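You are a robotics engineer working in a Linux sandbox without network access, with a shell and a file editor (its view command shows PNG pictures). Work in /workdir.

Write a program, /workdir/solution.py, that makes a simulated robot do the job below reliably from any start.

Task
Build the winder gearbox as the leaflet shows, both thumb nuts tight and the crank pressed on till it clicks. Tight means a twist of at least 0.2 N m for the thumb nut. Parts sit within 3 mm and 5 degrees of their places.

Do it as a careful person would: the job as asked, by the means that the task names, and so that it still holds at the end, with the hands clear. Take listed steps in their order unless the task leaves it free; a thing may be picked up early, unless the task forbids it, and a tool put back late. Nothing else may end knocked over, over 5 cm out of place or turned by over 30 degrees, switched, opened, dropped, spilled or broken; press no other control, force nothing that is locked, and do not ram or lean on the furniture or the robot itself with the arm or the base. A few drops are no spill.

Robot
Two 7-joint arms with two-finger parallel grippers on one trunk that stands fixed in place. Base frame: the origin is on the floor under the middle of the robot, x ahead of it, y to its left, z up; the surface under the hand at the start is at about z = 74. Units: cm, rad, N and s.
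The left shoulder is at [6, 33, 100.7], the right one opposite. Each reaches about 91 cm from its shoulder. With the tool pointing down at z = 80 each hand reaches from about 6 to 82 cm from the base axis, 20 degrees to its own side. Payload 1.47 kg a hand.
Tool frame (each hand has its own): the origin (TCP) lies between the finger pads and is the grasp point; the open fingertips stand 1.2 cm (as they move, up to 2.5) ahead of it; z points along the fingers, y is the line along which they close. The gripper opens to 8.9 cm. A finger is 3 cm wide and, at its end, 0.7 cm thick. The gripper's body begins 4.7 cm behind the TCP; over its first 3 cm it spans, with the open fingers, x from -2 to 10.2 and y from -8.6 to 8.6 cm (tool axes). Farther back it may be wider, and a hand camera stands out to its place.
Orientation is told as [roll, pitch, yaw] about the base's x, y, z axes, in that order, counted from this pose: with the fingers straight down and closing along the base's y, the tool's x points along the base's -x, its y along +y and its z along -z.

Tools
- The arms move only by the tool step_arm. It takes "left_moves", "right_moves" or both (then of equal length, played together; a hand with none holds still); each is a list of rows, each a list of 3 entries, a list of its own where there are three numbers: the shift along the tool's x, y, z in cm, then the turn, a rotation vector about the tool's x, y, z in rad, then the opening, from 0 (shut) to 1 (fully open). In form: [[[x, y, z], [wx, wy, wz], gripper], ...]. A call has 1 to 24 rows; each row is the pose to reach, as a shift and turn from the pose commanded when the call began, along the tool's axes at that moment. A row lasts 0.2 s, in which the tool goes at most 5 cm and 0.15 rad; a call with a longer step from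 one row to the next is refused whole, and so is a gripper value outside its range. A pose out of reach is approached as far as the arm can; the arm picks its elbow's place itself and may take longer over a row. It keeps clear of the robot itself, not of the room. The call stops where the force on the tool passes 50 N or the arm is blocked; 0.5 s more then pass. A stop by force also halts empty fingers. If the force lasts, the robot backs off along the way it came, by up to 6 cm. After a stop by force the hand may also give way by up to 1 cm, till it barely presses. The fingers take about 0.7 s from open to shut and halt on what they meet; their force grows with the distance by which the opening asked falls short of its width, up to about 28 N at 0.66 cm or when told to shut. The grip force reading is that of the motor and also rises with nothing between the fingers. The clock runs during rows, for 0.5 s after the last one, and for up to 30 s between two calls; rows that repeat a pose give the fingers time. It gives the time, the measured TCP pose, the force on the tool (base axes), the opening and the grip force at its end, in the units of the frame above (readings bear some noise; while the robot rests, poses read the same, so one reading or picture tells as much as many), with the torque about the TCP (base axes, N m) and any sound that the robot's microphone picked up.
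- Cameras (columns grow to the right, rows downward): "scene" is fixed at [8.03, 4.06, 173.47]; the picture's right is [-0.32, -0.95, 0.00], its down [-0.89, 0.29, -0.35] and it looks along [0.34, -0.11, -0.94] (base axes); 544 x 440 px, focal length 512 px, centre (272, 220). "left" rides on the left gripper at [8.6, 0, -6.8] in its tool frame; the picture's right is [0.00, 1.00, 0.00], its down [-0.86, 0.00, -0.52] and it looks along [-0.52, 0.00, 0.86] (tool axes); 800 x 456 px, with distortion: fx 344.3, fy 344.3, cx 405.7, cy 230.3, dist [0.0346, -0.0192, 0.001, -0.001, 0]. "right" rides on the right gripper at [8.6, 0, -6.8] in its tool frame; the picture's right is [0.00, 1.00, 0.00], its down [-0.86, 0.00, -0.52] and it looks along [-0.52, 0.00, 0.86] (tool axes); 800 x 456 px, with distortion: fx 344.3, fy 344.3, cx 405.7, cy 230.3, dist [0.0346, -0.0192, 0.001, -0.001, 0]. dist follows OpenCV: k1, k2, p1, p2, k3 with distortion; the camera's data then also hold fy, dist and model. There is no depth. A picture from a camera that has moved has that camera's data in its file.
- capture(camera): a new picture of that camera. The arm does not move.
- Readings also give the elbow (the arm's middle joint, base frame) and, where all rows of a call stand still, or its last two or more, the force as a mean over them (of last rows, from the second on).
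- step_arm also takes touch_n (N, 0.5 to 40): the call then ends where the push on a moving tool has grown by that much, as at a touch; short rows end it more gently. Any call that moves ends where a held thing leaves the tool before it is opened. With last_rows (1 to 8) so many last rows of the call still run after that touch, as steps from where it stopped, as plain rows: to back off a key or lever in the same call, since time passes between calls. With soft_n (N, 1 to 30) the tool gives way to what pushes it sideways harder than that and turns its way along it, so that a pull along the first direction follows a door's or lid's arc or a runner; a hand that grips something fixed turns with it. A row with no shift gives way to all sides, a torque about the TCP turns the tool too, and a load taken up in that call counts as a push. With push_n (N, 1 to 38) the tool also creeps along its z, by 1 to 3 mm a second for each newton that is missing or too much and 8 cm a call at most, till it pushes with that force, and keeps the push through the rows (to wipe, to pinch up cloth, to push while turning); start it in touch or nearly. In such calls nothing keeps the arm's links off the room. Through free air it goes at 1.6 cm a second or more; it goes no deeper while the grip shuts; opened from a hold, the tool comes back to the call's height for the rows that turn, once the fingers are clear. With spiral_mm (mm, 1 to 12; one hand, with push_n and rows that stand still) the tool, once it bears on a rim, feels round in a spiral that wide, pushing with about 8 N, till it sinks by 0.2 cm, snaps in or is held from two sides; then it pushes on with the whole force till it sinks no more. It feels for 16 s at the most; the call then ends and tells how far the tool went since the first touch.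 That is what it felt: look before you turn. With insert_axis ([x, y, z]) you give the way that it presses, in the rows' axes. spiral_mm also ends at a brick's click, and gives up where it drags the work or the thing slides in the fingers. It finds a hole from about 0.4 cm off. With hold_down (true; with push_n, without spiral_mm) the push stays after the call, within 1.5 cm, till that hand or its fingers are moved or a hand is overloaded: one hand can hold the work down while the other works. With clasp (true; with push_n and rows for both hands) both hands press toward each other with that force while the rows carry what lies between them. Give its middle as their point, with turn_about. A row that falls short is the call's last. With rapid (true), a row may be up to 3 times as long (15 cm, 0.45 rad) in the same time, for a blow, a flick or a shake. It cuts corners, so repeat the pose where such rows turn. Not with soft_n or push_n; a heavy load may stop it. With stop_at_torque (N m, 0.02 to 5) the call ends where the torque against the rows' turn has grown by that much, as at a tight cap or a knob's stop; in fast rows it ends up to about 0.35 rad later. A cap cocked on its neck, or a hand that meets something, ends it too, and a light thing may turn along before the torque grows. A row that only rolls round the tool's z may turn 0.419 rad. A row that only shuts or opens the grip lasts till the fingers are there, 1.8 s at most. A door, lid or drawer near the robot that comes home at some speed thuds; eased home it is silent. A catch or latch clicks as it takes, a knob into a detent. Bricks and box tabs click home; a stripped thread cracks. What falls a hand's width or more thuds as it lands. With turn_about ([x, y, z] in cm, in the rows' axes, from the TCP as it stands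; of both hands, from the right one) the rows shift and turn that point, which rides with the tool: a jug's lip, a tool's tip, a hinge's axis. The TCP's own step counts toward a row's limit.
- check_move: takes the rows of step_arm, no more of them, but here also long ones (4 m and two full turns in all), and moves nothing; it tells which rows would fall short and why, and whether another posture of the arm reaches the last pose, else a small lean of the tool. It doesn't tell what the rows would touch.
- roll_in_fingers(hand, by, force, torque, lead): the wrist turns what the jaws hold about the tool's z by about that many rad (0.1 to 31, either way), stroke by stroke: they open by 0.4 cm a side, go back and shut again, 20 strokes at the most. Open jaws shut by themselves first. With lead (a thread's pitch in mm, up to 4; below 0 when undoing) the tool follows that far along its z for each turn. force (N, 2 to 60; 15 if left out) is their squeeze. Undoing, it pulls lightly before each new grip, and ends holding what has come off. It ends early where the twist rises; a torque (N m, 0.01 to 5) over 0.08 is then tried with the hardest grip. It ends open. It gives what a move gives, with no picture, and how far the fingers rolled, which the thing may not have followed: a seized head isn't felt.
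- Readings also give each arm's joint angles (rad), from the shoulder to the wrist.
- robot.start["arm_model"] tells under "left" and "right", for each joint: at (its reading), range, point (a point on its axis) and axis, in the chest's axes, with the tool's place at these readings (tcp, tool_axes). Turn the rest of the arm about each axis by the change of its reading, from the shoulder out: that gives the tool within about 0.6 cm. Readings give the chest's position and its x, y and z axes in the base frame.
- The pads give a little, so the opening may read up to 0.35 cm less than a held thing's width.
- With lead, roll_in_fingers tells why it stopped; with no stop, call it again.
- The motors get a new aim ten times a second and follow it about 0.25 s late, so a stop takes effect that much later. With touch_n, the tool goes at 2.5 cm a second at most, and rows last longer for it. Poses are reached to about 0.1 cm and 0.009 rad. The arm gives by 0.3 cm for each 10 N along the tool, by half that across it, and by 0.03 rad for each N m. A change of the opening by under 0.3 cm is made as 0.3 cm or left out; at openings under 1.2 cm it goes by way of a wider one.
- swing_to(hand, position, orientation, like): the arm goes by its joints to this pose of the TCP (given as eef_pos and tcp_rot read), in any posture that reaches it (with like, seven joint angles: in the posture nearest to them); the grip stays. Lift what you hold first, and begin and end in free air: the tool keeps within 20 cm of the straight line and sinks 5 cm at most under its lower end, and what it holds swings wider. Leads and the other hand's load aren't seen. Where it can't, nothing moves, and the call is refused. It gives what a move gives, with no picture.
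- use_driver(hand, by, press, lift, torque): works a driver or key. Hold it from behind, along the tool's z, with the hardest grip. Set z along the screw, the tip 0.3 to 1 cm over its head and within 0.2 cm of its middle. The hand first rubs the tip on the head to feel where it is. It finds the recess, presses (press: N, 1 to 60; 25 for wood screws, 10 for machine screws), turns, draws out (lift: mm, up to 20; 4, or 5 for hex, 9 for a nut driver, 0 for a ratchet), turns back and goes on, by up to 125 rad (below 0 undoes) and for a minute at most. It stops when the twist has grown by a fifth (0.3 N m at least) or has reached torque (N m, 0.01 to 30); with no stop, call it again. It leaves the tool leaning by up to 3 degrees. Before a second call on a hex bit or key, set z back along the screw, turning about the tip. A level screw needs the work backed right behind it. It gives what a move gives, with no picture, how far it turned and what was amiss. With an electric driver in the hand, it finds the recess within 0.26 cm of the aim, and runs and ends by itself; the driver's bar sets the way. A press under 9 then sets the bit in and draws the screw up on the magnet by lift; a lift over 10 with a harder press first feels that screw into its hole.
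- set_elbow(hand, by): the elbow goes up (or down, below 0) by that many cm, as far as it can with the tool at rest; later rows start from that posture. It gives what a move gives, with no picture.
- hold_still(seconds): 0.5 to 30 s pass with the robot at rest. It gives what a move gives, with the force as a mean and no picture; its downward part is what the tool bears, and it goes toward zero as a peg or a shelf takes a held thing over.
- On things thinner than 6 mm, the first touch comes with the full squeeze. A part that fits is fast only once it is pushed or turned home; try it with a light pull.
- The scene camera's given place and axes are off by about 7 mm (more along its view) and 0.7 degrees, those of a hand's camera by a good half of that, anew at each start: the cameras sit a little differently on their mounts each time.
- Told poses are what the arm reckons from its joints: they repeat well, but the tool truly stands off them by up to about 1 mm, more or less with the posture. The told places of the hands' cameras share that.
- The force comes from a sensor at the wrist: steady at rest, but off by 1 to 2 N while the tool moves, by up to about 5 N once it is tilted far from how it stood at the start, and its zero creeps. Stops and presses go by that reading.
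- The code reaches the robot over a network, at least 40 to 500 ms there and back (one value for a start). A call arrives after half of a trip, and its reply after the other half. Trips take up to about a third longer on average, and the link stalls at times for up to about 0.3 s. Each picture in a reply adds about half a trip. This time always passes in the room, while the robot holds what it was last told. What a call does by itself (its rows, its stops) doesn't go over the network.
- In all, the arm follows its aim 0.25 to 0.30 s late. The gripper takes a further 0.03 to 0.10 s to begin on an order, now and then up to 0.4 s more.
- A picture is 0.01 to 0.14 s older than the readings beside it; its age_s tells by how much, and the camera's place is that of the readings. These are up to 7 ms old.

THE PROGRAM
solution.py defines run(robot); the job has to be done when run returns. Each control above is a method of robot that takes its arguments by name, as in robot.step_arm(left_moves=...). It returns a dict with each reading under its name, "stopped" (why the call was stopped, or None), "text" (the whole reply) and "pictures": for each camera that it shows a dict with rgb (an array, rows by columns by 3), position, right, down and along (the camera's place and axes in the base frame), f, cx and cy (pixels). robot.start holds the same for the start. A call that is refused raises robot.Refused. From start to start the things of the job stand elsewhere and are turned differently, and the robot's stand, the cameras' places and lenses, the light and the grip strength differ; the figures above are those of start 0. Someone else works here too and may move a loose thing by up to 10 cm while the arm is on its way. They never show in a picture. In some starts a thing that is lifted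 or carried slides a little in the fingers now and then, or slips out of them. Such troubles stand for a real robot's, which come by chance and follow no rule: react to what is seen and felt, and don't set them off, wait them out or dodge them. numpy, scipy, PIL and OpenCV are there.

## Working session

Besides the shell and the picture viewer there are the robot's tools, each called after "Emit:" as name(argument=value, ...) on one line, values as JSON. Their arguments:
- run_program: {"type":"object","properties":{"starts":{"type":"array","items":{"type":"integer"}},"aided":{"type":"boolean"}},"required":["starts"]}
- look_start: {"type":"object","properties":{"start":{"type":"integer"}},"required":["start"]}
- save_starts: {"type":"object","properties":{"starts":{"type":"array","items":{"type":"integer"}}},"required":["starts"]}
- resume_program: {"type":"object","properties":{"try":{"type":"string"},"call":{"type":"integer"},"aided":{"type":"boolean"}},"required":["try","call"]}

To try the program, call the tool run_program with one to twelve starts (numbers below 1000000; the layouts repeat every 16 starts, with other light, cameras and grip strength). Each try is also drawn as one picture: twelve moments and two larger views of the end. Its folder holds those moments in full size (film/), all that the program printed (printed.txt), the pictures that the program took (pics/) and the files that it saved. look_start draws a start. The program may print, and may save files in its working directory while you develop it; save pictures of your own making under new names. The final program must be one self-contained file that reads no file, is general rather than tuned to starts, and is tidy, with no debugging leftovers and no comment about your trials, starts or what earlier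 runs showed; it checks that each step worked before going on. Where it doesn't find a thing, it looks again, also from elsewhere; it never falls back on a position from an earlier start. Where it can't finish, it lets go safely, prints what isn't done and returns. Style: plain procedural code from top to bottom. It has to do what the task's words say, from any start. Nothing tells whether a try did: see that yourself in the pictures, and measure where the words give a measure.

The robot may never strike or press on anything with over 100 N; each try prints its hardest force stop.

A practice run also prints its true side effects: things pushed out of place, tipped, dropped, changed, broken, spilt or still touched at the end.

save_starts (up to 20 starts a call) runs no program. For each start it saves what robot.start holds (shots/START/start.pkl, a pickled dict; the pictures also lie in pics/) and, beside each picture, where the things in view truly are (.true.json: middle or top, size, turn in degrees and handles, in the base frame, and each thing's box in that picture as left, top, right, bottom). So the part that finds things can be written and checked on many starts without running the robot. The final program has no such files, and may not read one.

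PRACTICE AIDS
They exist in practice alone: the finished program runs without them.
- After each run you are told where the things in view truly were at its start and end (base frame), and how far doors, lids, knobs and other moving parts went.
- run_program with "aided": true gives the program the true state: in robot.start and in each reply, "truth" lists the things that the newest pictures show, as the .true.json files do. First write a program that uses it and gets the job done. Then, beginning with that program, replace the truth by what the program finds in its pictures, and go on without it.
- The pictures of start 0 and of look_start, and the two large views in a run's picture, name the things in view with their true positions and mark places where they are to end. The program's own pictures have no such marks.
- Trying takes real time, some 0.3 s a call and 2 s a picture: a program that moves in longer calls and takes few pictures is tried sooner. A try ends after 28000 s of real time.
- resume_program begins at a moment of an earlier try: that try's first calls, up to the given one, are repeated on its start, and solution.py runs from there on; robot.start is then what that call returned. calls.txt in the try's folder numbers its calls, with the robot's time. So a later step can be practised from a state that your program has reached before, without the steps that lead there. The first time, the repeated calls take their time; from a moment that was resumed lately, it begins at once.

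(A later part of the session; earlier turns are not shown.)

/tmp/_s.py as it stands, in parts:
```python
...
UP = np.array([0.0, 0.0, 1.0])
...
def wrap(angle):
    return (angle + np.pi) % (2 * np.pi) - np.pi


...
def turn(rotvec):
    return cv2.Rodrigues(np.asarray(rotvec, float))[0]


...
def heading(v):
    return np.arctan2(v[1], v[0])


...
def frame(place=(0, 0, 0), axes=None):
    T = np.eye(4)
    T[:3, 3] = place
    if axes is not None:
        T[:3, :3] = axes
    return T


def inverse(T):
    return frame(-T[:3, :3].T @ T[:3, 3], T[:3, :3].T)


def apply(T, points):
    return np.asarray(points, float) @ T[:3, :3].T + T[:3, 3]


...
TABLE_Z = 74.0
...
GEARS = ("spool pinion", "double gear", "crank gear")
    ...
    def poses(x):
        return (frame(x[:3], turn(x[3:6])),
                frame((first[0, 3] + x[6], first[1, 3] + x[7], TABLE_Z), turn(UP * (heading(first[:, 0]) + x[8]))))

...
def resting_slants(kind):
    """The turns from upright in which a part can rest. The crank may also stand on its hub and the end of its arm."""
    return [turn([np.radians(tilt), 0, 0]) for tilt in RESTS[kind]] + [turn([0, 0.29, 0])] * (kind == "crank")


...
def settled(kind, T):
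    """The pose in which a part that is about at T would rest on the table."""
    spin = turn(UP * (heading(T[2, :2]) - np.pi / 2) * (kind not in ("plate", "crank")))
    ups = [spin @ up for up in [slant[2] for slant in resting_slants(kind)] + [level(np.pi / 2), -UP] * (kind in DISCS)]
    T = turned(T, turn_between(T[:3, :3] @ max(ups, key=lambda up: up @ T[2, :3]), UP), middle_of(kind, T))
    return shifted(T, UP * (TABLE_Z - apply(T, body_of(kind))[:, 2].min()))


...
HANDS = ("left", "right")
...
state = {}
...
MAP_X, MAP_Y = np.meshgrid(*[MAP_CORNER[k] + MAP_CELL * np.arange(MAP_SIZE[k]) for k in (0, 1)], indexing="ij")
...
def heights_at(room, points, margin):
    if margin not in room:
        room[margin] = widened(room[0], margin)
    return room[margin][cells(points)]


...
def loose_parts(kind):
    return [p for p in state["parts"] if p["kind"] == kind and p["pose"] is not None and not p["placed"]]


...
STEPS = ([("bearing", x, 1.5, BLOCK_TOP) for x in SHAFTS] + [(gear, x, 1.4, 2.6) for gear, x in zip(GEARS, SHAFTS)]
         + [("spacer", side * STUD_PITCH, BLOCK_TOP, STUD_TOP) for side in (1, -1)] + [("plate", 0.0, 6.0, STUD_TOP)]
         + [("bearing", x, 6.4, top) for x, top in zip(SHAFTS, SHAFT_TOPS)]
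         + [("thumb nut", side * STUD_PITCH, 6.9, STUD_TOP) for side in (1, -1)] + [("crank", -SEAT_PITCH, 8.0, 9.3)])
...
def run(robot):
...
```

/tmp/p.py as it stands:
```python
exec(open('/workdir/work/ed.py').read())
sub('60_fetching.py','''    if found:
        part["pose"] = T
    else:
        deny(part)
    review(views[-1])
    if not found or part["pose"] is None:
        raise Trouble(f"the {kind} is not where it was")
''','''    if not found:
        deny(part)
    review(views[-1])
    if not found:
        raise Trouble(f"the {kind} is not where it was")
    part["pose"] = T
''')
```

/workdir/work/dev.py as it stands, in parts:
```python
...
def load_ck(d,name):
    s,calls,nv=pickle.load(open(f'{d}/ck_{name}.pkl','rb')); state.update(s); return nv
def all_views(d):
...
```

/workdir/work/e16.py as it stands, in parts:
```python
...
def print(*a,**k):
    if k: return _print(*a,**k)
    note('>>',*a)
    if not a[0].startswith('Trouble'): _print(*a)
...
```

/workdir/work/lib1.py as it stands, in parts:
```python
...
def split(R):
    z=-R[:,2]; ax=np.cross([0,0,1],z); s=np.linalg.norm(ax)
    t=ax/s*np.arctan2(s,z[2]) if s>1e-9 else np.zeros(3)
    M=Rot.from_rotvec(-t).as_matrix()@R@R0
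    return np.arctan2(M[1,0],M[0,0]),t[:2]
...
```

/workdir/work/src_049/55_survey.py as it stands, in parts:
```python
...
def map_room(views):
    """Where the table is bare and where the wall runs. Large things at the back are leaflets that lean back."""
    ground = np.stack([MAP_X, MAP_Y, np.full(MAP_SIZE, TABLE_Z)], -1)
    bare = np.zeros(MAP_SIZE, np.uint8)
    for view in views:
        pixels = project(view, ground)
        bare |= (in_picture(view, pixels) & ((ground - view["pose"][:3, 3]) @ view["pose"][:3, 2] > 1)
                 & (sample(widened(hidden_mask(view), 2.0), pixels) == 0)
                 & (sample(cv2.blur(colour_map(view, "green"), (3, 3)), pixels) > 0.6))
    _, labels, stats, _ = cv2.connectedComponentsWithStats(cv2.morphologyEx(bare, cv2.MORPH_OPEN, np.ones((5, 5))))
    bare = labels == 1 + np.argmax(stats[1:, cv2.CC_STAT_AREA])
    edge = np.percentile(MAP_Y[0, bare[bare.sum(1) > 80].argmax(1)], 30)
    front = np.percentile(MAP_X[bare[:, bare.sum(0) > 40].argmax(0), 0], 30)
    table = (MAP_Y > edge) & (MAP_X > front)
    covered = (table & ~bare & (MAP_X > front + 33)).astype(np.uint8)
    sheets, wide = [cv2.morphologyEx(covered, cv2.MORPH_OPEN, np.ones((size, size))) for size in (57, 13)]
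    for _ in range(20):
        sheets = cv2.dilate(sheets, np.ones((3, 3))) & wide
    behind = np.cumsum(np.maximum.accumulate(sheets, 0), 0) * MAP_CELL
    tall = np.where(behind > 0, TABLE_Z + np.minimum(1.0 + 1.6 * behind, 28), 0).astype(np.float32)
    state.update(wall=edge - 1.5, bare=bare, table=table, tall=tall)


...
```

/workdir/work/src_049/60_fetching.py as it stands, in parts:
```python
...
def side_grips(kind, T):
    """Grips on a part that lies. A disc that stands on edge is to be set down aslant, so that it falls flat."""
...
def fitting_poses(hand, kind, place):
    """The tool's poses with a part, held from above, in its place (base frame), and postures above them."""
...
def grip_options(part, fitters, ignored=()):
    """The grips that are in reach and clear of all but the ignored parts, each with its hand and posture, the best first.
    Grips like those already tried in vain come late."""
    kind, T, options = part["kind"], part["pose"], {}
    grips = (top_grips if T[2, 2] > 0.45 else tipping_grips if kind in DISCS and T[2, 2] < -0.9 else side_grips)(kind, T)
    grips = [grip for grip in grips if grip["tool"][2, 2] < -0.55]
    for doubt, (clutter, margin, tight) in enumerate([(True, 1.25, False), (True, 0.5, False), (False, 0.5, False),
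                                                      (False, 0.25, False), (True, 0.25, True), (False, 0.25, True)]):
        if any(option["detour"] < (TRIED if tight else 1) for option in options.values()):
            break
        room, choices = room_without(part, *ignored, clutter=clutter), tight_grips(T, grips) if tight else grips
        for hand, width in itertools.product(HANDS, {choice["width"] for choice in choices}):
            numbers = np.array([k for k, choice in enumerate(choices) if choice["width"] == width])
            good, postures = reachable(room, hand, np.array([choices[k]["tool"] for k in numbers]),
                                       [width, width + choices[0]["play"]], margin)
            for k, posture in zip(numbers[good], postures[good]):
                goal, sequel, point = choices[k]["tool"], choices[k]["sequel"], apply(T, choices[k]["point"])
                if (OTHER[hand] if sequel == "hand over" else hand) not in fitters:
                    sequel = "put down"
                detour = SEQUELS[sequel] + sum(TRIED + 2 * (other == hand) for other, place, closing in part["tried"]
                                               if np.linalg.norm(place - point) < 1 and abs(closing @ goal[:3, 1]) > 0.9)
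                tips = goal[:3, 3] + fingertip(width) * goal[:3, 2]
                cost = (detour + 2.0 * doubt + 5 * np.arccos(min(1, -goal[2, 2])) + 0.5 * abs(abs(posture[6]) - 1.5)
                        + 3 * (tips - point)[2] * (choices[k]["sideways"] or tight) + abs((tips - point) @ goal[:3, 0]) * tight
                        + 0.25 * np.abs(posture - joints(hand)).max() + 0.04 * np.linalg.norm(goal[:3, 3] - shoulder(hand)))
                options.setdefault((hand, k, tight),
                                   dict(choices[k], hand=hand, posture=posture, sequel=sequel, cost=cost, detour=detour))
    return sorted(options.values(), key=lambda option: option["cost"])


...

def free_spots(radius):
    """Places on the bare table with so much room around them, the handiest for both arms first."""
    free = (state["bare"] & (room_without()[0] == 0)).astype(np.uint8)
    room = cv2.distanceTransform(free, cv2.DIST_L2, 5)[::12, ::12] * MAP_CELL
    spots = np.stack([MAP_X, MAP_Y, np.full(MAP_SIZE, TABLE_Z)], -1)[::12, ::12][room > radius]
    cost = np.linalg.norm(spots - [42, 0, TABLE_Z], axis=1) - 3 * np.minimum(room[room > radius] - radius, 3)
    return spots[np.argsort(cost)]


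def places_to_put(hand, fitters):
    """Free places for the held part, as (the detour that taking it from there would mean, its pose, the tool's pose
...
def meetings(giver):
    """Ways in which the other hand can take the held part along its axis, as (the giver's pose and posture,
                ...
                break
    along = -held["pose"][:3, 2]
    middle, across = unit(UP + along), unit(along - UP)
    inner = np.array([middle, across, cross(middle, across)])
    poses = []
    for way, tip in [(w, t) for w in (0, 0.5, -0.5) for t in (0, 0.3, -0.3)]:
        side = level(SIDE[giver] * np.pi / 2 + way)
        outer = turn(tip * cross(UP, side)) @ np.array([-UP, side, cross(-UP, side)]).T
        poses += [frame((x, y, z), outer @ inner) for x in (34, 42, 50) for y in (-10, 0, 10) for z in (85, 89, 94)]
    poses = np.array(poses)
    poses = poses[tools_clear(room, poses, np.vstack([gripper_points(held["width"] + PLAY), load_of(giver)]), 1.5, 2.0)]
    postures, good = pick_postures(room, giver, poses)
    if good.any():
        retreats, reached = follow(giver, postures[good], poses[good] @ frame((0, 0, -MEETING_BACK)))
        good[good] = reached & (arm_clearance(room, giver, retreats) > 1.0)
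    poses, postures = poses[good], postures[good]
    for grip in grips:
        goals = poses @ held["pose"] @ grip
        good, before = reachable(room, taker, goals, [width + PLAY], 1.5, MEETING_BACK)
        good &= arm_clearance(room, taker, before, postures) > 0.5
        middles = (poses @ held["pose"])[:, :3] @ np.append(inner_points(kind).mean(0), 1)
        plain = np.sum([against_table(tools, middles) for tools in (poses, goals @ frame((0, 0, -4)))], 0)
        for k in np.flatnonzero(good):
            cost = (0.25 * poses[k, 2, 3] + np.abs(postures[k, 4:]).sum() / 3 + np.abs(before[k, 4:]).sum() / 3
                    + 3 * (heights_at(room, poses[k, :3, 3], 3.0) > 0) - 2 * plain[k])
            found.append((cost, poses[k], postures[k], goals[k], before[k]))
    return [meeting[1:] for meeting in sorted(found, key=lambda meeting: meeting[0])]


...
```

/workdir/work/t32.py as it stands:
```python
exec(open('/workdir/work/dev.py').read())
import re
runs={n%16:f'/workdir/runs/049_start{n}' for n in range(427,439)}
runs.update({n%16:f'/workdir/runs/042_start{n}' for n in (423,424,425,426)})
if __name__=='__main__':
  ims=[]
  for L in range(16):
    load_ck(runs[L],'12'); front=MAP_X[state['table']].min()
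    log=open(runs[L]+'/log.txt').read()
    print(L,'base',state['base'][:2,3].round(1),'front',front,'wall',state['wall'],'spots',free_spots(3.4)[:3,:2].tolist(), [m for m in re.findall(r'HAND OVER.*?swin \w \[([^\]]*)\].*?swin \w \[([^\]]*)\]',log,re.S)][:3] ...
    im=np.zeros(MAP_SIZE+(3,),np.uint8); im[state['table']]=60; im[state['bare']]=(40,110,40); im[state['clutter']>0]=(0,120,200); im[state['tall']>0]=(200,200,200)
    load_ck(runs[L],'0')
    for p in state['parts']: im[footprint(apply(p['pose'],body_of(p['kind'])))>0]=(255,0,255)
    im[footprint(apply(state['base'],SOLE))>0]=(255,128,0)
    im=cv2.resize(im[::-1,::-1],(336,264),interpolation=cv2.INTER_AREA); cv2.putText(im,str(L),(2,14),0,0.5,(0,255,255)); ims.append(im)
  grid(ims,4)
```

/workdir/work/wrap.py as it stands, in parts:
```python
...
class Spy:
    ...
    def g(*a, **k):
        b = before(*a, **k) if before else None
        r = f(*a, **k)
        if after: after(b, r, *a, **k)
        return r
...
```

```bash
cd /workdir; cat > /tmp/q.py <<'EOF'
exec(open('/workdir/work/t32.py').read().split("if __name__")[0])
for L in range(16):
    load_ck(runs[L],'0'); front=MAP_X[state['table']].min()
    log=open(runs[L]+'/log.txt').read()
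    B=state['base']
    sl={p['kind'][:7]:int(np.degrees(np.arccos(p['pose'][2,2].clip(-1,1)))) for p in state['parts'] if p['kind'] in GEARS+('crank',)}
    print(L,'front',front,'base',B[:2,3].round(0),'yaw %d'%np.degrees(heading(B[:,0])),'beside-front',[round(float(apply(B,(x,-7,0))[0]-front)) for x in (-8,0,8)],'nearest part',round(min(p['pose'][0,3] for p in state['parts'])-front), sl)
EOF
python /tmp/q.py; cat work/wrap.py
```

```text
0 front 23.5 base [49. -7.] yaw -89 beside-front [18, 18, 18] nearest part 5 {'double ': 0, 'crank g': 0, 'crank': 92, 'spool p': 0}
1 front 33.25 base [ 58. -12.] yaw -89 beside-front [18, 18, 18] nearest part 4 {'double ': 0, 'crank g': 0, 'crank': 89, 'spool p': 0}
2 front 33.0 base [ 58. -17.] yaw -89 beside-front [18, 18, 18] nearest part 5 {'double ': 0, 'crank g': 0, 'crank': 90, 'spool p': 0}
3 front 33.25 base [58. -7.] yaw -90 beside-front [18, 18, 18] nearest part 10 {'double ': 0, 'crank g': 0, 'crank': 91, 'spool p': 0}
4 front 28.75 base [ 54. -17.] yaw -90 beside-front [18, 18, 18] nearest part 6 {'double ': 0, 'crank g': 116, 'crank': 91, 'spool p': 0}
5 front 23.5 base [48. -7.] yaw -89 beside-front [18, 18, 18] nearest part 9 {'double ': 32, 'crank g': 0, 'crank': 93, 'spool p': 0}
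6 front 42.75 base [69. -7.] yaw -89 beside-front [19, 19, 19] nearest part 9 {'double ': 0, 'crank g': 0, 'crank': 91, 'spool p': 0}
7 front 42.5 base [ 69. -12.] yaw -89 beside-front [19, 19, 19] nearest part 8 {'double ': 0, 'crank g': 0, 'crank': 91, 'spool p': 0}
8 front 33.5 base [59. -7.] yaw -90 beside-front [18, 18, 18] nearest part 4 {'double ': 0, 'crank g': 0, 'crank': 88, 'spool p': 0}
9 front 28.75 base [54. -7.] yaw -90 beside-front [18, 18, 18] nearest part 5 {'double ': 0, 'crank g': 0, 'crank': 90, 'spool p': 0}
10 front 28.75 base [54. -7.] yaw -89 beside-front [18, 18, 18] nearest part 6 {'double ': 0, 'crank g': 0, 'crank': 91, 'spool p': 0}
11 front 38.0 base [63. -7.] yaw -89 beside-front [18, 18, 18] nearest part 5 {'double ': 0, 'crank g': 0, 'crank': 90, 'spool p': 102}
12 front 38.0 base [64. -7.] yaw -90 beside-front [19, 19, 19] nearest part 5 {'double ': 0, 'crank g': 0, 'crank': 89, 'spool p': 0}
13 front 28.5 base [ 53. -12.] yaw -90 beside-front [18, 18, 18] nearest part 5 {'double ': 0, 'crank g': 0, 'crank': 92, 'spool p': 103}
14 front 28.5 base [ 54. -17.] yaw -90 beside-front [18, 18, 18] nearest part 3 {'double ': 0, 'crank g': 0, 'crank': 88, 'spool p': 0}
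15 front 38.0 base [63. -7.] yaw -90 beside-front [18, 18, 18] nearest part 5 {'double ': 0, 'crank g': 0, 'crank': 90, 'spool p': 0}
# ---- development wrapper: logs, pictures, checkpoints ----
import pickle, time as _time, traceback
np.set_printoptions(precision=3, suppress=True, linewidth=220)
LOG = open('log.txt', 'w'); CALLS = [0]; VIEWS = [0]
def note(*a):
    print(*a, file=LOG, flush=True)
class Spy:
    def __init__(s, robot): s.r = robot; s.Refused = robot.Refused; s.start = robot.start
    def __getattr__(s, name):
        def f(**kw):
            CALLS[0] += 1
            try: r = getattr(s.r, name)(**kw)
            except s.r.Refused as e:
                CALLS[0] -= 1; note('  %s REFUSED %s' % (name, e), {k: np.round(v, 3) if k != 'hand' else v for k, v in kw.items()} if name == 'swing_to' else ''); raise
            if name == 'capture':
                s.pic = r['pictures'][kw['camera']]; return r
            h = kw.get('hand') or ('left' if 'left_moves' in kw else 'right')
            g = {k: v for k, v in kw.items() if k not in ('left_moves', 'right_moves', 'hand', 'position', 'orientation', 'like')}
            extra = ' | '.join(l for l in r['text'].split('\n') if l.strip() and not l.startswith(('left', 'right', 'chest', 'time', 'stopped')))
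            if name == 'check_move': note('  check', r['text']); return r
            note('  #%d %.0fs %s %s' % (CALLS[0], r['time'], name[:4], h[0]), r[h + '_eef_pos'], r[h + '_tcp_rot'], 'F', r[h + '_wrist_force'], 'Mz', r[h + '_moment'][2], 'w', r[h + '_grip_width'], g or '', (r['stopped'] or '').split('; the commanded')[0], extra[:260], 'q', np.array(r[h + '_joint angles']))
            return r
        return f
_look = look
def look(hand):
    v = _look(hand); VIEWS[0] += 1; v['id'] = VIEWS[0]
    p = dict(state['robot'].pic); p['rgb'] = cv2.imencode('.png', p['rgb'])[1]
    pickle.dump((hand, p, state['correction'][hand], state['balance'][hand], v['tool'], v['width']), open('v%03d.pkl' % VIEWS[0], 'wb'))
    note('  view', VIEWS[0], hand)
    return v
def rel(T): return (T[:3, 3], T[:3, 2], round(float(heading(T[:3, 0])), 3))
def spy_on(name, before=None, after=None):
    f = globals()[name]
    def g(*a, **k):
        b = before(*a, **k) if before else None
        r = f(*a, **k)
        if after: after(b, r, *a, **k)
        return r
    globals()[name] = g
spy_on('fit_in_view', None, lambda b, r, view, kind, T, *a, **k: note('     fit', kind, round(r[1], 2), *rel(inverse(view['tool']) @ r[0])))
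spy_on('see_held', lambda h, v: note('   held was', *rel(state['held'][h]['pose']), 'tool-aim', (v['tool'] - state['aim'][h])[:3, 3]), lambda b, r, h, v: note('   held now', *rel(state['held'][h]['pose'])))
spy_on('move_base', lambda c: note('   base moves', (c @ state['base'] - state['base'])[:2, 3], round(rotvec_of(c[:3, :3])[2], 4)))
spy_on('pick_up', lambda p, g: note('PICK', p['kind'], *rel(p['pose']), g['hand'], g['sequel'], g['point'], round(g['cost'], 1), np.round(yaw_and_lean(g['tool'][:3, :3])[0], 2), yaw_and_lean(g['tool'][:3, :3])[1]))
spy_on('check_place', None, lambda b, r, p, v: note('   at', *rel(p['pose'])))
spy_on('bring_over', lambda h, p, e: note('FIT', state['held'][h]['part']['kind'], p, h), lambda b, r, *a: note('   goal', r[:3, 3]))
spy_on('feel_top', None, lambda b, r, *a, **k: note('   TOP off', round(r, 3)))
spy_on('put_down', lambda *a: note('PUT DOWN')); spy_on('hand_over', lambda *a: note('HAND OVER'))
spy_on('candidates', None, lambda b, r, v, k, c, s: note('   candidates', k, [x.get('id') for x in v], [(round(float(a), 2), *middle_of(k, T).round(1).tolist(), round(float(T[2, 2]), 2)) for a, T in r[:max(3, c + 1)]]))
spy_on('search', lambda k: lost_parts() and note('SEARCH', [p['kind'] for p in lost_parts()]))
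def checkpoint(name):
    pickle.dump(({k: v for k, v in state.items() if k not in ('robot', 'now')}, CALLS[0], VIEWS[0]), open('ck_%s.pkl' % name, 'wb'))
    note('CHECKPOINT', name, 'call', CALLS[0])
def restore(robot, path):
    s, CALLS[0], VIEWS[0] = pickle.load(open(path, 'rb')); state.update(s); state.update(robot=robot, now=robot.start); state.setdefault('denied', []); [(p.setdefault('tried', []), p.setdefault('retries', 0)) for p in state['parts']]
def tell_parts():
    for p in state['parts']:
        T = p['pose']
        note('   ', p['kind'], None if T is None else (apply(T, (body_of(p['kind']).min(0) + body_of(p['kind']).max(0)) / 2), round(np.degrees(np.arccos(min(1, T[2, 2]))))))
```

```bash
cd /workdir; cat work/ed.py | head -30; python - <<'EOF'
import re
def sub(f,a,b):
    s=open(f).read(); assert s.count(a)==1,(f,a,s.count(a)); open(f,'w').write(s.replace(a,b))
F='src/60_fetching.py'
sub('src/55_survey.py','''    state.update(wall=edge - 1.5, bare=bare, table=table, tall=tall)''','''    state.update(wall=edge - 1.5, front=front, bare=bare & table, table=table, tall=tall)''')
sub('src/55_survey.py','''"""Where the table is bare and where the wall runs. Large things at the back are leaflets that lean back."""''','''"""Where the table is bare, and where its front edge and the wall run. Large things at the back are leaflets that lean."""''')
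sub(F,'''    """Places on the bare table with so much room around them, the handiest for both arms first."""''','''    """Places on the bare table with so much room around them, those first that are handy and well away from its edge."""''')
sub(F,'''    cost = np.linalg.norm(spots - [42, 0, TABLE_Z], axis=1) - 3 * np.minimum(room[room > radius] - radius, 3)
''','''    cost = np.linalg.norm(spots - [50, 0, TABLE_Z], axis=1) - 3 * np.minimum(room[room > radius] - radius, 3)
    cost += 4 * near_edge(spots)
''')
sub(F,'''def free_spots(radius):''','''def near_edge(points):
    """By how much points are too near the table's front edge for a part to fall there."""
    return np.maximum(state["front"] + 14 - points[..., 0], 0)


def free_spots(radius):''')
sub(F,'''        poses += [frame((x, y, z), outer @ inner) for x in (34, 42, 50) for y in (-10, 0, 10) for z in (85, 89, 94)]''',
'''        poses += [frame((state["front"] + x, y, z), outer @ inner) for x in (8, 15, 22) for y in (-10, 0, 10) for z in (85, 89, 94)]''')
sub(F,'''                    + 3 * (heights_at(room, poses[k, :3, 3], 3.0) > 0) - 2 * plain[k])''','''                    + 3 * (heights_at(room, poses[k, :3, 3], 3.0) > 0) - 2 * plain[k] + 0.5 * near_edge(poses[k, :3, 3]))''')
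EOF
grep -n "def side_grips" -A 18 src/60_fetching.py; grep -h -B1 -A3 "HAND OVER" runs/049_start42[789]/log.txt | head -40
```

```text
def sub(f,a,b):
    f='/workdir/src/'+f; s=open(f).read(); assert s.count(a)==1,(f,a,s.count(a)); open(f,'w').write(s.replace(a,b))
def between(f,a,b,new):
    f='/workdir/src/'+f; s=open(f).read(); i=s.index(a); j=s.index(b,i) if b else len(s); open(f,'w').write(s[:i]+new+s[j:])
48:def side_grips(kind, T):
49-    """Grips on a part that lies. A disc that stands on edge is to be set down aslant, so that it falls flat."""
50-    floor, grips = max(apply(T, body_of(kind))[:, 2].min(), TABLE_Z), []
51-    lays = [turn(0.7 * unit(cross(T[:3, 2], UP))) @ T[:3, :3]] if kind in DISCS else [settled(kind, T)[:3, :3], T[:3, :3]]
52-    slants = [(0, 0)] + [(way * p, way * a) for p, a in ((0.25, 0), (0.5, 0), (0.5, 0.9), (0.75, 0.9)) for way in (1, -1)]
53-    for number, (point, width, endwise) in enumerate(SIDE_GRIPS[kind]):
54-        middle, spare = apply(T, point), 0.5 * endwise
55-        for (pitch, aside), half_turns in itertools.product(slants, (0, 1)):
56-            axes = tool_axes(heading(T[:3, 2]) + np.pi * (half_turns + endwise / 2)) @ turn([0, pitch, 0])
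57-            depth = (middle[2] - floor - 0.2 - (1.5 - abs(aside)) * abs(np.sin(pitch))) / np.cos(pitch)
58-            sequel = "put down" if number or aside or kind in DISCS or axes[:, 2] @ T[:3, 2] < -0.1 else "hand over"
59-            grips += [make_grip(frame(middle, axes) @ frame((aside, 0, d - fingertip(width))),
60-                                width, point, sequel, lays, True, spare)
61-                      for d in (min(depth, 1.1), 0.36 - spare) if depth > 0.35 - spare]
62-    return grips
63-
64-
65-def tipping_grips(kind, T):
66-    """Grips on a disc that lies upside down, from which it can be stood on edge."""
  #118 213s step l [68.74, 20.01, 85.44] [0.002, 0.0, -2.901] F [-0.1, 0.1, 0.2] Mz -0.01 w 2.66    q [ 0.201  0.691  0.005  1.384 -0.003  1.065  0.447]
HAND OVER
  view 28 left
   held was [-1.065  0.     1.155] [ 0.973 -0.     0.232] -1.572 tool-aim [-0.027  0.082 -0.035]
     fit spool pinion 0.73 [-1.083  0.038  1.155] [0.973 0.003 0.232] -1.568
--
  #482 1047s step l [48.26, 32.79, 85.33] [0.001, -0.002, -2.403] F [0.6, 0.4, 0.0] Mz -0.03 w 1.48    q [-0.056  0.017  0.061  2.379  0.002  0.747  0.742]
HAND OVER
  view 83 left
   held was [-3.906  4.192  1.816] [ 1.    -0.    -0.028] -1.569 tool-aim [-0.032  0.02   0.022]
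     fit crank 0.98 [-3.927  4.213  1.83 ] [ 1.     0.003 -0.027] -1.566
--
  #522 1183s step l [48.02, 13.21, 85.16] [-0.004, 0.0, 2.012] F [-0.2, 0.7, -0.9] Mz -0.02 w 1.49    q [ 0.393  0.141  0.049  2.229 -0.014  0.768 -0.679]
HAND OVER
  view 101 left
   held was [-3.916  4.191  1.567] [1.    0.    0.016] -1.572 tool-aim [ 0.065 -0.017  0.085]
     fit crank 0.87 [-3.882  4.32   1.609] [ 1.    -0.015  0.016] -1.587
--
  #124 193s step l [42.94, 22.21, 86.29] [-0.002, 0.002, -0.82] F [0.7, 0.3, -0.3] Mz 0.0 w 2.68    q [ 0.262 -0.12   0.023  2.501  0.005  0.763  2.602]
HAND OVER
  view 31 left
   held was [-1.077  0.     1.886] [0.971 0.    0.24 ] -1.573 tool-aim [-0.077 -0.028  0.041]
     fit spool pinion 0.91 [-1.106 -0.033  1.886] [0.971 0.006 0.24 ] -1.567
--
  #415 882s step l [69.3, 29.08, 85.38] [0.0, 0.002, -2.281] F [0.4, -0.2, -0.4] Mz 0.0 w 1.48    q [ 0.077  0.668 -0.019  1.426  0.012  1.045  0.916]
HAND OVER
  view 70 left
   held was [-3.905  4.193  1.815] [ 1.   -0.   -0.02] -1.57 tool-aim [-0.029 -0.04   0.075]
     fit crank 1.0 [-3.832  4.196  1.778] [ 1.    -0.005 -0.02 ] -1.574
```

```bash
cd /workdir; python - <<'EOF'
exec(open('work/ed.py').read())
sub('60_fetching.py','''    grips = [grip for grip in grips if grip["tool"][2, 2] < -0.55]
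''','''    if kind in GEARS and 0.45 < T[2, 2] < 0.95:
        grips += side_grips(kind, T)
    grips = [grip for grip in grips if grip["tool"][2, 2] < -0.55]
''')
sub('60_fetching.py','''"""Grips on a part that lies. A disc that stands on edge is to be set down aslant, so that it falls flat."""''','''"""Grips on a part that lies or leans. A disc that stands on edge is to be set down aslant, so that it falls flat."""''')
s=open('work/dev.py').read()
s=s.replace("state.update(s); return nv","state.update(s); state.setdefault('front',0); state['front']=MAP_X[state['table']].min()-0.1; state['bare']&=state['table']; return nv")
open('work/dev.py','w').write(s)
s=open('work/wrap.py').read()
s=s.replace("state.setdefault('denied', []);","state.setdefault('denied', []); state.setdefault('front', MAP_X[state['table']].min()-0.1);")
open('work/wrap.py','w').write(s)
EOF
cat > work/t34.py <<'EOF'
exec(open('/workdir/work/t32.py').read().split("if __name__")[0])
import multiprocessing as mp
def job(L):
    out=[]
    for kind,ck in (('crank','14'),('spacer','6'),('spool pinion','3'),('double gear','4'),('crank gear','5')):
        load_ck(runs[L],ck); state['now']={h+'_joint angles':state['parked'][h] for h in HANDS}
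        part=loose_parts(kind)[0]; 
        if kind!='crank':
            spot=free_spots(5)[0]; R=turn(UP*L)@resting_slants(kind)[-1]; part['pose']=settled(kind,frame(spot,R))
        place=[np.array([x,0,z]) for k,x,z,_ in STEPS if k==kind][0]
        fitters=[h for h in HANDS if len(fitting_poses(h,kind,place)[0])]
        o=grip_options(part,fitters); g=o[0]; hand=g['hand']
        state['held'][hand]=dict(g,part=part,pose=inverse(g['tool'])@part['pose'],tries=1); part['pose']=None
        if g['sequel']=='hand over':
            m=meetings(hand); 
            out.append((kind[:8],hand[0],len(m),[( (x[0][:3,3]-[state['front'],0,0]).round().astype(int).tolist()) for x in m[:1]]))
        else:
            of=places_to_put(hand,fitters); b=min(of,key=lambda o:o[0])
            out.append((kind[:8],hand[0],'put',b[0],(b[1][:2,3]-[state['front'],0]).round().tolist()))
    load_ck(runs[L],'12')
    return L,round(state['front']),out,(free_spots(3.4)[0,:2]-[state['front'],0]).round().tolist()
if __name__=='__main__':
    with mp.Pool(2) as p:
        for r in p.imap(job,range(16)): print(*r)
EOF
time OMP_NUM_THREADS=1 OPENBLAS_NUM_THREADS=1 python work/t34.py
```

```text
0 23 [('crank', 'l', 133, [[15, 10, 85]]), ('spacer', 'r', 617, [[15, -10, 85]]), ('spool pi', 'r', 616, [[15, -10, 85]]), ('double g', 'r', 542, [[15, -10, 85]]), ('crank ge', 'r', 548, [[15, -10, 85]])] [36.0, 0.0]
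1 33 [('crank', 'r', 196, [[15, 0, 85]]), ('spacer', 'l', 837, [[22, 10, 85]]), ('spool pi', 'l', 738, [[15, 10, 85]]), ('double g', 'r', 717, [[8, 10, 85]]), ('crank ge', 'l', 763, [[22, 0, 85]])] [20.0, 3.0]
2 33 [('crank', 'r', 223, [[15, 10, 85]]), ('spacer', 'l', 877, [[15, -10, 85]]), ('spool pi', 'l', 893, [[15, -10, 85]]), ('double g', 'l', 837, [[15, -10, 85]]), ('crank ge', 'l', 870, [[15, -10, 85]])] [14.0, -15.0]
3 33 [('crank', 'l', 164, [[15, 0, 85]]), ('spacer', 'l', 'put', 0, [17.0, 13.0]), ('spool pi', 'l', 712, [[22, 0, 85]]), ('double g', 'r', 548, [[15, -10, 85]]), ('crank ge', 'r', 597, [[15, -10, 85]])] [17.0, -3.0]
4 29 [('crank', 'r', 203, [[15, -10, 85]]), ('spacer', 'l', 834, [[15, -10, 85]]), ('spool pi', 'l', 817, [[15, 10, 85]]), ('double g', 'r', 700, [[8, -10, 85]]), ('crank ge', 'r', 704, [[8, -10, 85]])] [15.0, -6.0]
5 23 [('crank', 'l', 135, [[15, -10, 85]]), ('spacer', 'l', 572, [[15, -10, 85]]), ('spool pi', 'l', 542, [[15, -10, 85]]), ('double g', 'l', 410, [[15, -10, 85]]), ('crank ge', 'l', 433, [[15, -10, 85]])] [36.0, 0.0]
6 43 [('crank', 'l', 161, [[15, -10, 85]]), ('spacer', 'l', 589, [[22, 10, 85]]), ('spool pi', 'l', 526, [[15, 0, 85]]), ('double g', 'l', 438, [[15, -10, 85]]), ('crank ge', 'l', 502, [[15, 0, 85]])] [13.0, -3.0]multiprocessing.pool.RemoteTraceback: 
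"""
Traceback (most recent call last):
  File "/workdir/work/t34.py", line 6, in job
    load_ck(runs[L],ck); state['now']={h+'_joint angles':state['parked'][h] for h in HANDS}
    ~~~~~~~^^^^^^^^^^^^
  File "<string>", line 41, in load_ck
FileNotFoundError: [Errno 2] No such file or directory: '/workdir/runs/042_start423/ck_14.pkl'
"""

The above exception was the direct cause of the following exception:

Traceback (most recent call last):
  File "/workdir/work/t34.py", line 24, in <module>
    for r in p.imap(job,range(16)): print(*r)
             ~~~~~~^^^^^^^^^^^^^^^
FileNotFoundError: [Errno 2] No such file or directory: '/workdir/runs/042_start423/ck_14.pkl'

real	0m26.266s
user	0m50.640s
sys	0m0.534s
```

```bash
cd /workdir; sed -i "s/load_ck(runs\[L\],ck); state/load_ck(runs[L],ck if os.path.exists(runs[L]+'\/ck_'+ck+'.pkl') else '12'); state/; s/^import multiprocessing as mp/import os,multiprocessing as mp/; s/range(16)): print/range(7,16)): print/" work/t34.py; time OMP_NUM_THREADS=1 OPENBLAS_NUM_THREADS=1 python work/t34.py; cat runs/050_start440/printed.txt; echo; cat runs/050_start442/printed.txt; echo; cat runs/050_start441/printed.txt; echo;  cat runs/050_start447/printed.txt; cat work/t30.py work/cams.py work/p.py
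```

```text
7 42 [('crank', 'l', 179, [[15, -10, 85]]), ('spacer', 'l', 719, [[22, 10, 85]]), ('spool pi', 'l', 703, [[15, 0, 85]]), ('double g', 'l', 607, [[15, 0, 85]]), ('crank ge', 'l', 499, [[15, -10, 85]])] [14.0, 0.0]
8 33 [('crank', 'l', 161, [[15, 0, 85]]), ('spacer', 'l', 692, [[15, 10, 85]]), ('spool pi', 'r', 786, [[15, -10, 85]]), ('double g', 'r', 744, [[15, -10, 85]]), ('crank ge', 'r', 750, [[15, -10, 85]])] [17.0, 0.0]
9 29 [('crank', 'l', 151, [[15, 10, 85]]), ('spacer', 'l', 646, [[15, -10, 85]]), ('spool pi', 'l', 631, [[8, 10, 85]]), ('double g', 'l', 542, [[15, -10, 85]]), ('crank ge', 'l', 587, [[15, -10, 85]])] [36.0, 0.0]
10 29 [('crank', 'l', 149, [[15, 10, 85]]), ('spacer', 'r', 650, [[15, -10, 85]]), ('spool pi', 'r', 609, [[15, 0, 85]]), ('double g', 'l', 513, [[15, 0, 85]]), ('crank ge', 'l', 599, [[15, 10, 85]])] [15.0, 0.0]
11 38 [('crank', 'l', 169, [[15, -10, 85]]), ('spacer', 'l', 656, [[8, 10, 85]]), ('spool pi', 'l', 663, [[8, 10, 85]]), ('double g', 'r', 680, [[8, 10, 85]]), ('crank ge', 'r', 675, [[8, 10, 85]])] [18.0, 6.0]
12 38 [('crank', 'l', 167, [[15, 10, 85]]), ('spacer', 'l', 670, [[15, 0, 85]]), ('spool pi', 'l', 682, [[15, 0, 85]]), ('double g', 'l', 589, [[15, 0, 85]]), ('crank ge', 'l', 608, [[15, 0, 85]])] [15.0, 0.0]
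13 28 [('crank', 'l', 177, [[15, -10, 85]]), ('spacer', 'l', 769, [[15, 10, 85]]), ('spool pi', 'r', 773, [[15, -10, 85]]), ('double g', 'r', 739, [[15, -10, 85]]), ('crank ge', 'r', 749, [[15, -10, 85]])] [16.0, 3.0]
14 28 [('crank', 'r', 220, [[15, 10, 85]]), ('spacer', 'l', 809, [[22, 10, 85]]), ('spool pi', 'l', 791, [[22, 0, 85]]), ('double g', 'r', 694, [[8, 0, 85]]), ('crank ge', 'r', 726, [[8, 0, 85]])] [37.0, -6.0]
15 38 [('crank', 'r', 177, [[15, 10, 85]]), ('spacer', 'r', 'put', 0, [15.0, -14.0]), ('spool pi', 'r', 'put', 0, [33.0, -7.0]), ('double g', 'r', 545, [[22, -10, 85]]), ('crank ge', 'r', 595, [[8, 0, 85]])] [15.0, -12.0]
Trouble: the crank gear is not where it was.
Trouble: the spacer has slipped out of the fingers.
Trouble: the thumb nut is not home, and 0.0 cm off its height.
Trouble: the crank has slipped out of the fingers.
Trouble: the fingers met something at the crank.
Trouble: the crank is not where it was.
Trouble: the fingers met something at the crank.
Trouble: the fingers met something at the crank.
Trouble: the fingers met something at the crank.
The gearbox is built: both thumb nuts are tight and the crank has clicked.

Trouble: the fingers met something at the crank.
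The gearbox is built: both thumb nuts are tight and the crank has clicked.

Trouble: the double gear does not go in.
Trouble: the spacer does not go in.
Trouble: the plate does not go in.
Trouble: the bearing has slipped out of the fingers.
Trouble: the bearing has slipped out of the fingers.
Trouble: the bearing has slipped out of the fingers.
Trouble: the bearing has slipped out of the fingers.
Trouble: the thumb nut has slipped out of the fingers.
Trouble: the thumb nut has slipped out of the fingers.
Trouble: the thumb nut is not home, and -0.0 cm off its height.
The gearbox is built: both thumb nuts are tight and the crank has clicked.

Trouble: the plate has slipped out of the fingers.
Trouble: the plate is not where it was.
Trouble: the plate is not where it was.
Trouble: the plate is not where it was.
Trouble: the bearing has slipped out of the fingers.
The gearbox is built: both thumb nuts are tight and the crank has clicked.
exec(open('/workdir/work/dev.py').read())
def pic_view(run,k,width=0):
    f=glob.glob(f'/workdir/runs/{run}/pics/{k:03d}_*.png')[0]; hand=f.split('_')[-1][:-4]
    p=json.load(open(f[:-4]+'.json')); p['rgb']=cv2.imread(f)[:,:,::-1]
    told=make_view(p,np.eye(4),1,None,0)['told']
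    v=make_view(p,state['correction'][hand],state['balance'][hand],told@inverse(mean_pose(state['mounts'][hand])),width); v['id']=k; v['hand']=hand
    return v
import sys,glob,json,numpy as np
run,a,b=sys.argv[1],int(sys.argv[2]),int(sys.argv[3])
for f in sorted(glob.glob(f'/workdir/runs/{run}/pics/*.json'),key=lambda f:int(f.split('/')[-1].split('_')[0])):
    k=int(f.split('/')[-1].split('_')[0])
    if a<=k<=b:
        p=json.load(open(f)); R=np.array([p['right'],p['down'],p['along']]).T
        M=np.array([[0,1,0],[-0.86,0,-0.52],[-0.52,0,0.86]]).T; Rt=R@M.T
        print(f.split('/')[-1][:-5],(np.array(p['position'])-Rt@[8.6,0,-6.8]).round(1),Rt[:,2].round(2),p.get('time',''))
import sys,cv2,numpy as np,glob
d='/workdir/runs/'+sys.argv[1]+'/pics/'; ims=[]
for k in sys.argv[2:]:
    f=[x for x in glob.glob(d+'%03d_*.png'%int(k))][0]; im=cv2.resize(cv2.imread(f),(640,365),interpolation=cv2.INTER_AREA); cv2.putText(im,f.split('/')[-1],(2,14),0,0.5,(0,255,255)); ims.append(im)
while len(ims)%2: ims.append(ims[0]*0)
cv2.imwrite('/workdir/work/m.png',np.vstack([np.hstack(ims[k:k+2]) for k in range(0,len(ims),2)]))
real	0m36.419s
user	1m4.017s
sys	0m0.700s
```

```bash
cd /workdir; sed -i 's/for x in (8, 15, 22) for y in (-10, 0, 10) for z in (85, 89, 94)\]/for x in (11, 16, 22) for y in (-10, 0, 10) for z in (85, 89, 94)]/' src/60_fetching.py; ls runs/050_start440 runs/050_start440/film; wc runs/050_start440/calls.txt; tail -190 runs/050_start440/calls.txt | cut -c1-220 | awk '{$1=$1};1' | head -190 | cut -c1-130 | awk 'NR%1==0' | head -8; ls runs/050_start440/pics/*.png | wc -l; ls runs/050_start442/pics/*.png | wc -l
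```

```text
runs/050_start440:
calls.txt
film
film.png
pics
printed.txt
solution.py

runs/050_start440/film:
00_0s.png
01_41s.png
02_81s.png
03_172s.png
04_240s.png
05_338s.png
06_471s.png
07_651s.png
08_883s.png
09_1132s.png
10_1333s.png
11_1486s.png
  577  2308 12066 runs/050_start440/calls.txt
388 883.3 s step_arm
389 884.4 s step_arm
390 885.8 s step_arm
391 888.5 s step_arm
392 890.0 s step_arm
393 892.2 s step_arm
394 893.5 s swing_to
395 896.9 s swing_to
110
75
```

```bash
cd /workdir; python work/cams.py 050_start440 66 110; echo; python work/cams.py 050_start442 60 76; grep -n roll runs/050_start440/calls.txt runs/050_start441/calls.txt; grep -h "roll" runs/049_start43[0-3]/log.txt | cut -c1-420
```

```text
067_right [ 51.5 -10.6  87.1] [-0.    0.   -1.01] 
083_right [ 67.4 -11.7  87.6] [-0. -0. -1.] 
085_right [ 67.4 -11.8  78.7] [-0.   -0.   -1.01] 
094_right [51.4 -6.9 87. ] [-0.  0. -1.] 
110_right [ 61.9 -22.   87.6] [ 0.    0.   -1.01] 

064_right [ 46.5 -10.7  87. ] [-0.   -0.   -1.01] 
runs/050_start440/calls.txt:385:385 838.5 s roll_in_fingers
runs/050_start440/calls.txt:386:386 880.7 s roll_in_fingers
runs/050_start440/calls.txt:415:415 1003.4 s roll_in_fingers
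runs/050_start440/calls.txt:416:416 1070.7 s roll_in_fingers
runs/050_start440/calls.txt:417:417 1132.1 s roll_in_fingers
runs/050_start440/calls.txt:429:429 1200.9 s roll_in_fingers
runs/050_start441/calls.txt:451:451 939.4 s roll_in_fingers
runs/050_start441/calls.txt:452:452 983.1 s roll_in_fingers
runs/050_start441/calls.txt:532:532 1191.8 s roll_in_fingers
runs/050_start441/calls.txt:533:533 1264.3 s roll_in_fingers
runs/050_start441/calls.txt:534:534 1294.6 s roll_in_fingers
runs/050_start441/calls.txt:547:547 1328.8 s roll_in_fingers
  #369 665s roll r [53.33, -25.32, 83.97] [0.01, 0.002, -0.166] F [0.4, -0.8, 0.0] Mz 0.0 w 4.13 {'by': 31, 'force': 15, 'torque': 0.3, 'lead': 1.25}  fingers rolled: 17.977 | strokes: 7 q [ 1.223  0.459 -1.124  2.15   0.569  0.864  3.06 ]
  #370 712s roll r [53.31, -25.27, 83.99] [-0.001, -0.011, 2.312] F [0.3, -0.4, -0.1] Mz 0.0 w 4.13 {'by': 31, 'force': 15, 'torque': 0.3, 'lead': 1.25} the twist at the wrist rose to the torque asked for fingers rolled: 4.765 | strokes: 5 q [ 0.394  0.218 -0.241  2.171  0.087  0.764  0.923]
  #398 818s roll r [53.41, -8.93, 84.0] [0.009, -0.001, 0.183] F [0.3, -0.4, -0.3] Mz 0.0 w 4.13 {'by': 31, 'force': 15, 'torque': 0.3, 'lead': 1.25}  fingers rolled: 19.199 | strokes: 7 q [ 1.274  0.541 -0.901  1.937  0.543  0.92   3.058]
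  #399 860s roll r [53.39, -8.95, 83.96] [-0.002, 0.009, -2.585] F [0.1, -0.4, 0.1] Mz 0.0 w 4.03 {'by': 31, 'force': 15, 'torque': 0.3, 'lead': 1.25} the twist at the wrist rose to the torque asked for fingers rolled: 3.421 | strokes: 5 q [ 0.569  0.356 -0.108  1.97   0.056  0.81  -0.126]
  #404 887s roll r [63.41, -15.23, 83.82] [-0.009, 0.002, 0.202] F [0.5, 0.0, -1.4] Mz -0.02 w 4.13 {'by': 31, 'force': 15, 'torque': 0.3, 'lead': 1.25}  fingers rolled: 17.628 | strokes: 7 q [ 0.766  0.66  -0.585  1.611  0.405  0.997  2.995]
  #405 932s roll r [63.42, -15.2, 83.72] [0.005, 0.009, 2.85] F [0.8, 0.1, -1.7] Mz -0.02 w 4.13 {'by': 31, 'force': 15, 'torque': 0.3, 'lead': 1.25} the twist at the wrist rose to the torque asked for fingers rolled: 5.376 | strokes: 5 q [ 0.346  0.572 -0.051  1.635  0.023  0.93   0.579]
  #434 1051s roll r [63.42, 1.14, 83.7] [0.0, 0.0, 0.543] F [0.3, -0.3, -1.8] Mz -0.01 w 4.13 {'by': 31, 'force': 15, 'torque': 0.3, 'lead': 1.25}  fingers rolled: 18.85 | strokes: 7 q [ 0.84   0.887 -0.494  1.194  0.412  1.157  2.936]
  #435 1085s roll r [63.47, 1.19, 83.65] [0.004, 0.0, -2.745] F [0.5, 0.2, -1.5] Mz -0.01 w 4.16 {'by': 31, 'force': 15, 'torque': 0.3, 'lead': 1.25} the twist at the wrist rose to the torque asked for fingers rolled: 3.857 | strokes: 4 q [ 0.487  0.833  0.082  1.199 -0.072  1.114  0.176]
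  #414 832s roll r [48.46, -15.3, 83.9] [0.019, 0.005, 0.192] F [0.5, -0.8, -0.2] Mz 0.01 w 4.12 {'by': 31, 'force': 15, 'torque': 0.3, 'lead': 1.25}  fingers rolled: 17.628 | strokes: 7 q [ 1.381  0.295 -1.014  2.238  0.384  0.785  3.056]
  #415 877s roll r [48.44, -15.35, 83.92] [-0.009, -0.018, 2.292] F [0.2, -0.6, 0.3] Mz -0.01 w 4.12 {'by': 31, 'force': 15, 'torque': 0.3, 'lead': 1.25} the twist at the wrist rose to the torque asked for fingers rolled: 5.393 | strokes: 5 q [ 0.84   0.169 -0.459  2.255  0.141  0.737  1.133]
  #465 1021s roll l [48.44, 0.97, 83.88] [0.005, -0.012, -0.852] F [0.1, -0.5, -0.4] Mz 0.03 w 4.12 {'by': 31, 'force': 15, 'torque': 0.3, 'lead': 1.25}  fingers rolled: 16.581 | strokes: 6 q [-0.08   0.489  0.799  1.957 -0.459  0.871 -3.033]
  #466 1073s roll l [48.42, 0.98, 83.78] [-0.007, 0.007, 1.927] F [0.1, -0.1, -0.9] Mz 0.03 w 4.12 {'by': 31, 'force': 15, 'torque': 0.3, 'lead': 1.25} the twist at the wrist rose to the torque asked for fingers rolled: 6.318 | strokes: 6 q [ 0.326  0.377  0.344  1.97  -0.175  0.812 -0.447]
  #349 675s roll r [58.39, -20.27, 83.8] [0.016, 0.002, 0.021] F [-0.6, 0.4, -0.2] Mz -0.01 w 4.16 {'by': 31, 'force': 15, 'torque': 0.3, 'lead': 1.25}  fingers rolled: 17.802 | strokes: 7 q [ 0.881  0.494 -0.721  1.915  0.436  0.888  3.058]
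  #350 721s roll r [58.36, -20.27, 83.75] [-0.014, -0.011, 2.526] F [-0.8, 0.8, -0.1] Mz -0.01 w 4.12 {'by': 31, 'force': 15, 'torque': 0.3, 'lead': 1.25} the twist at the wrist rose to the torque asked for fingers rolled: 4.957 | strokes: 5 q [ 0.41   0.387 -0.192  1.934  0.12   0.826  0.766]
  #417 896s roll r [58.41, -3.82, 83.72] [0.007, -0.009, 0.368] F [-0.4, 0.6, 0.3] Mz -0.01 w 4.12 {'by': 31, 'force': 15, 'torque': 0.3, 'lead': 1.25}  fingers rolled: 19.024 | strokes: 7 q [ 0.944  0.635 -0.543  1.637  0.389  0.967  3.04 ]
  #418 969s roll r [58.38, -3.72, 83.72] [-0.003, 0.007, -2.716] F [-0.4, 0.7, 0.0] Mz -0.02 w 4.12 {'by': 31, 'force': 15, 'torque': 0.3, 'lead': 1.25} the twist at the wrist rose to the torque asked for fingers rolled: 8.36 | strokes: 8 q [ 1.248  0.846 -0.995  1.6    0.775  1.122 -0.367]
```

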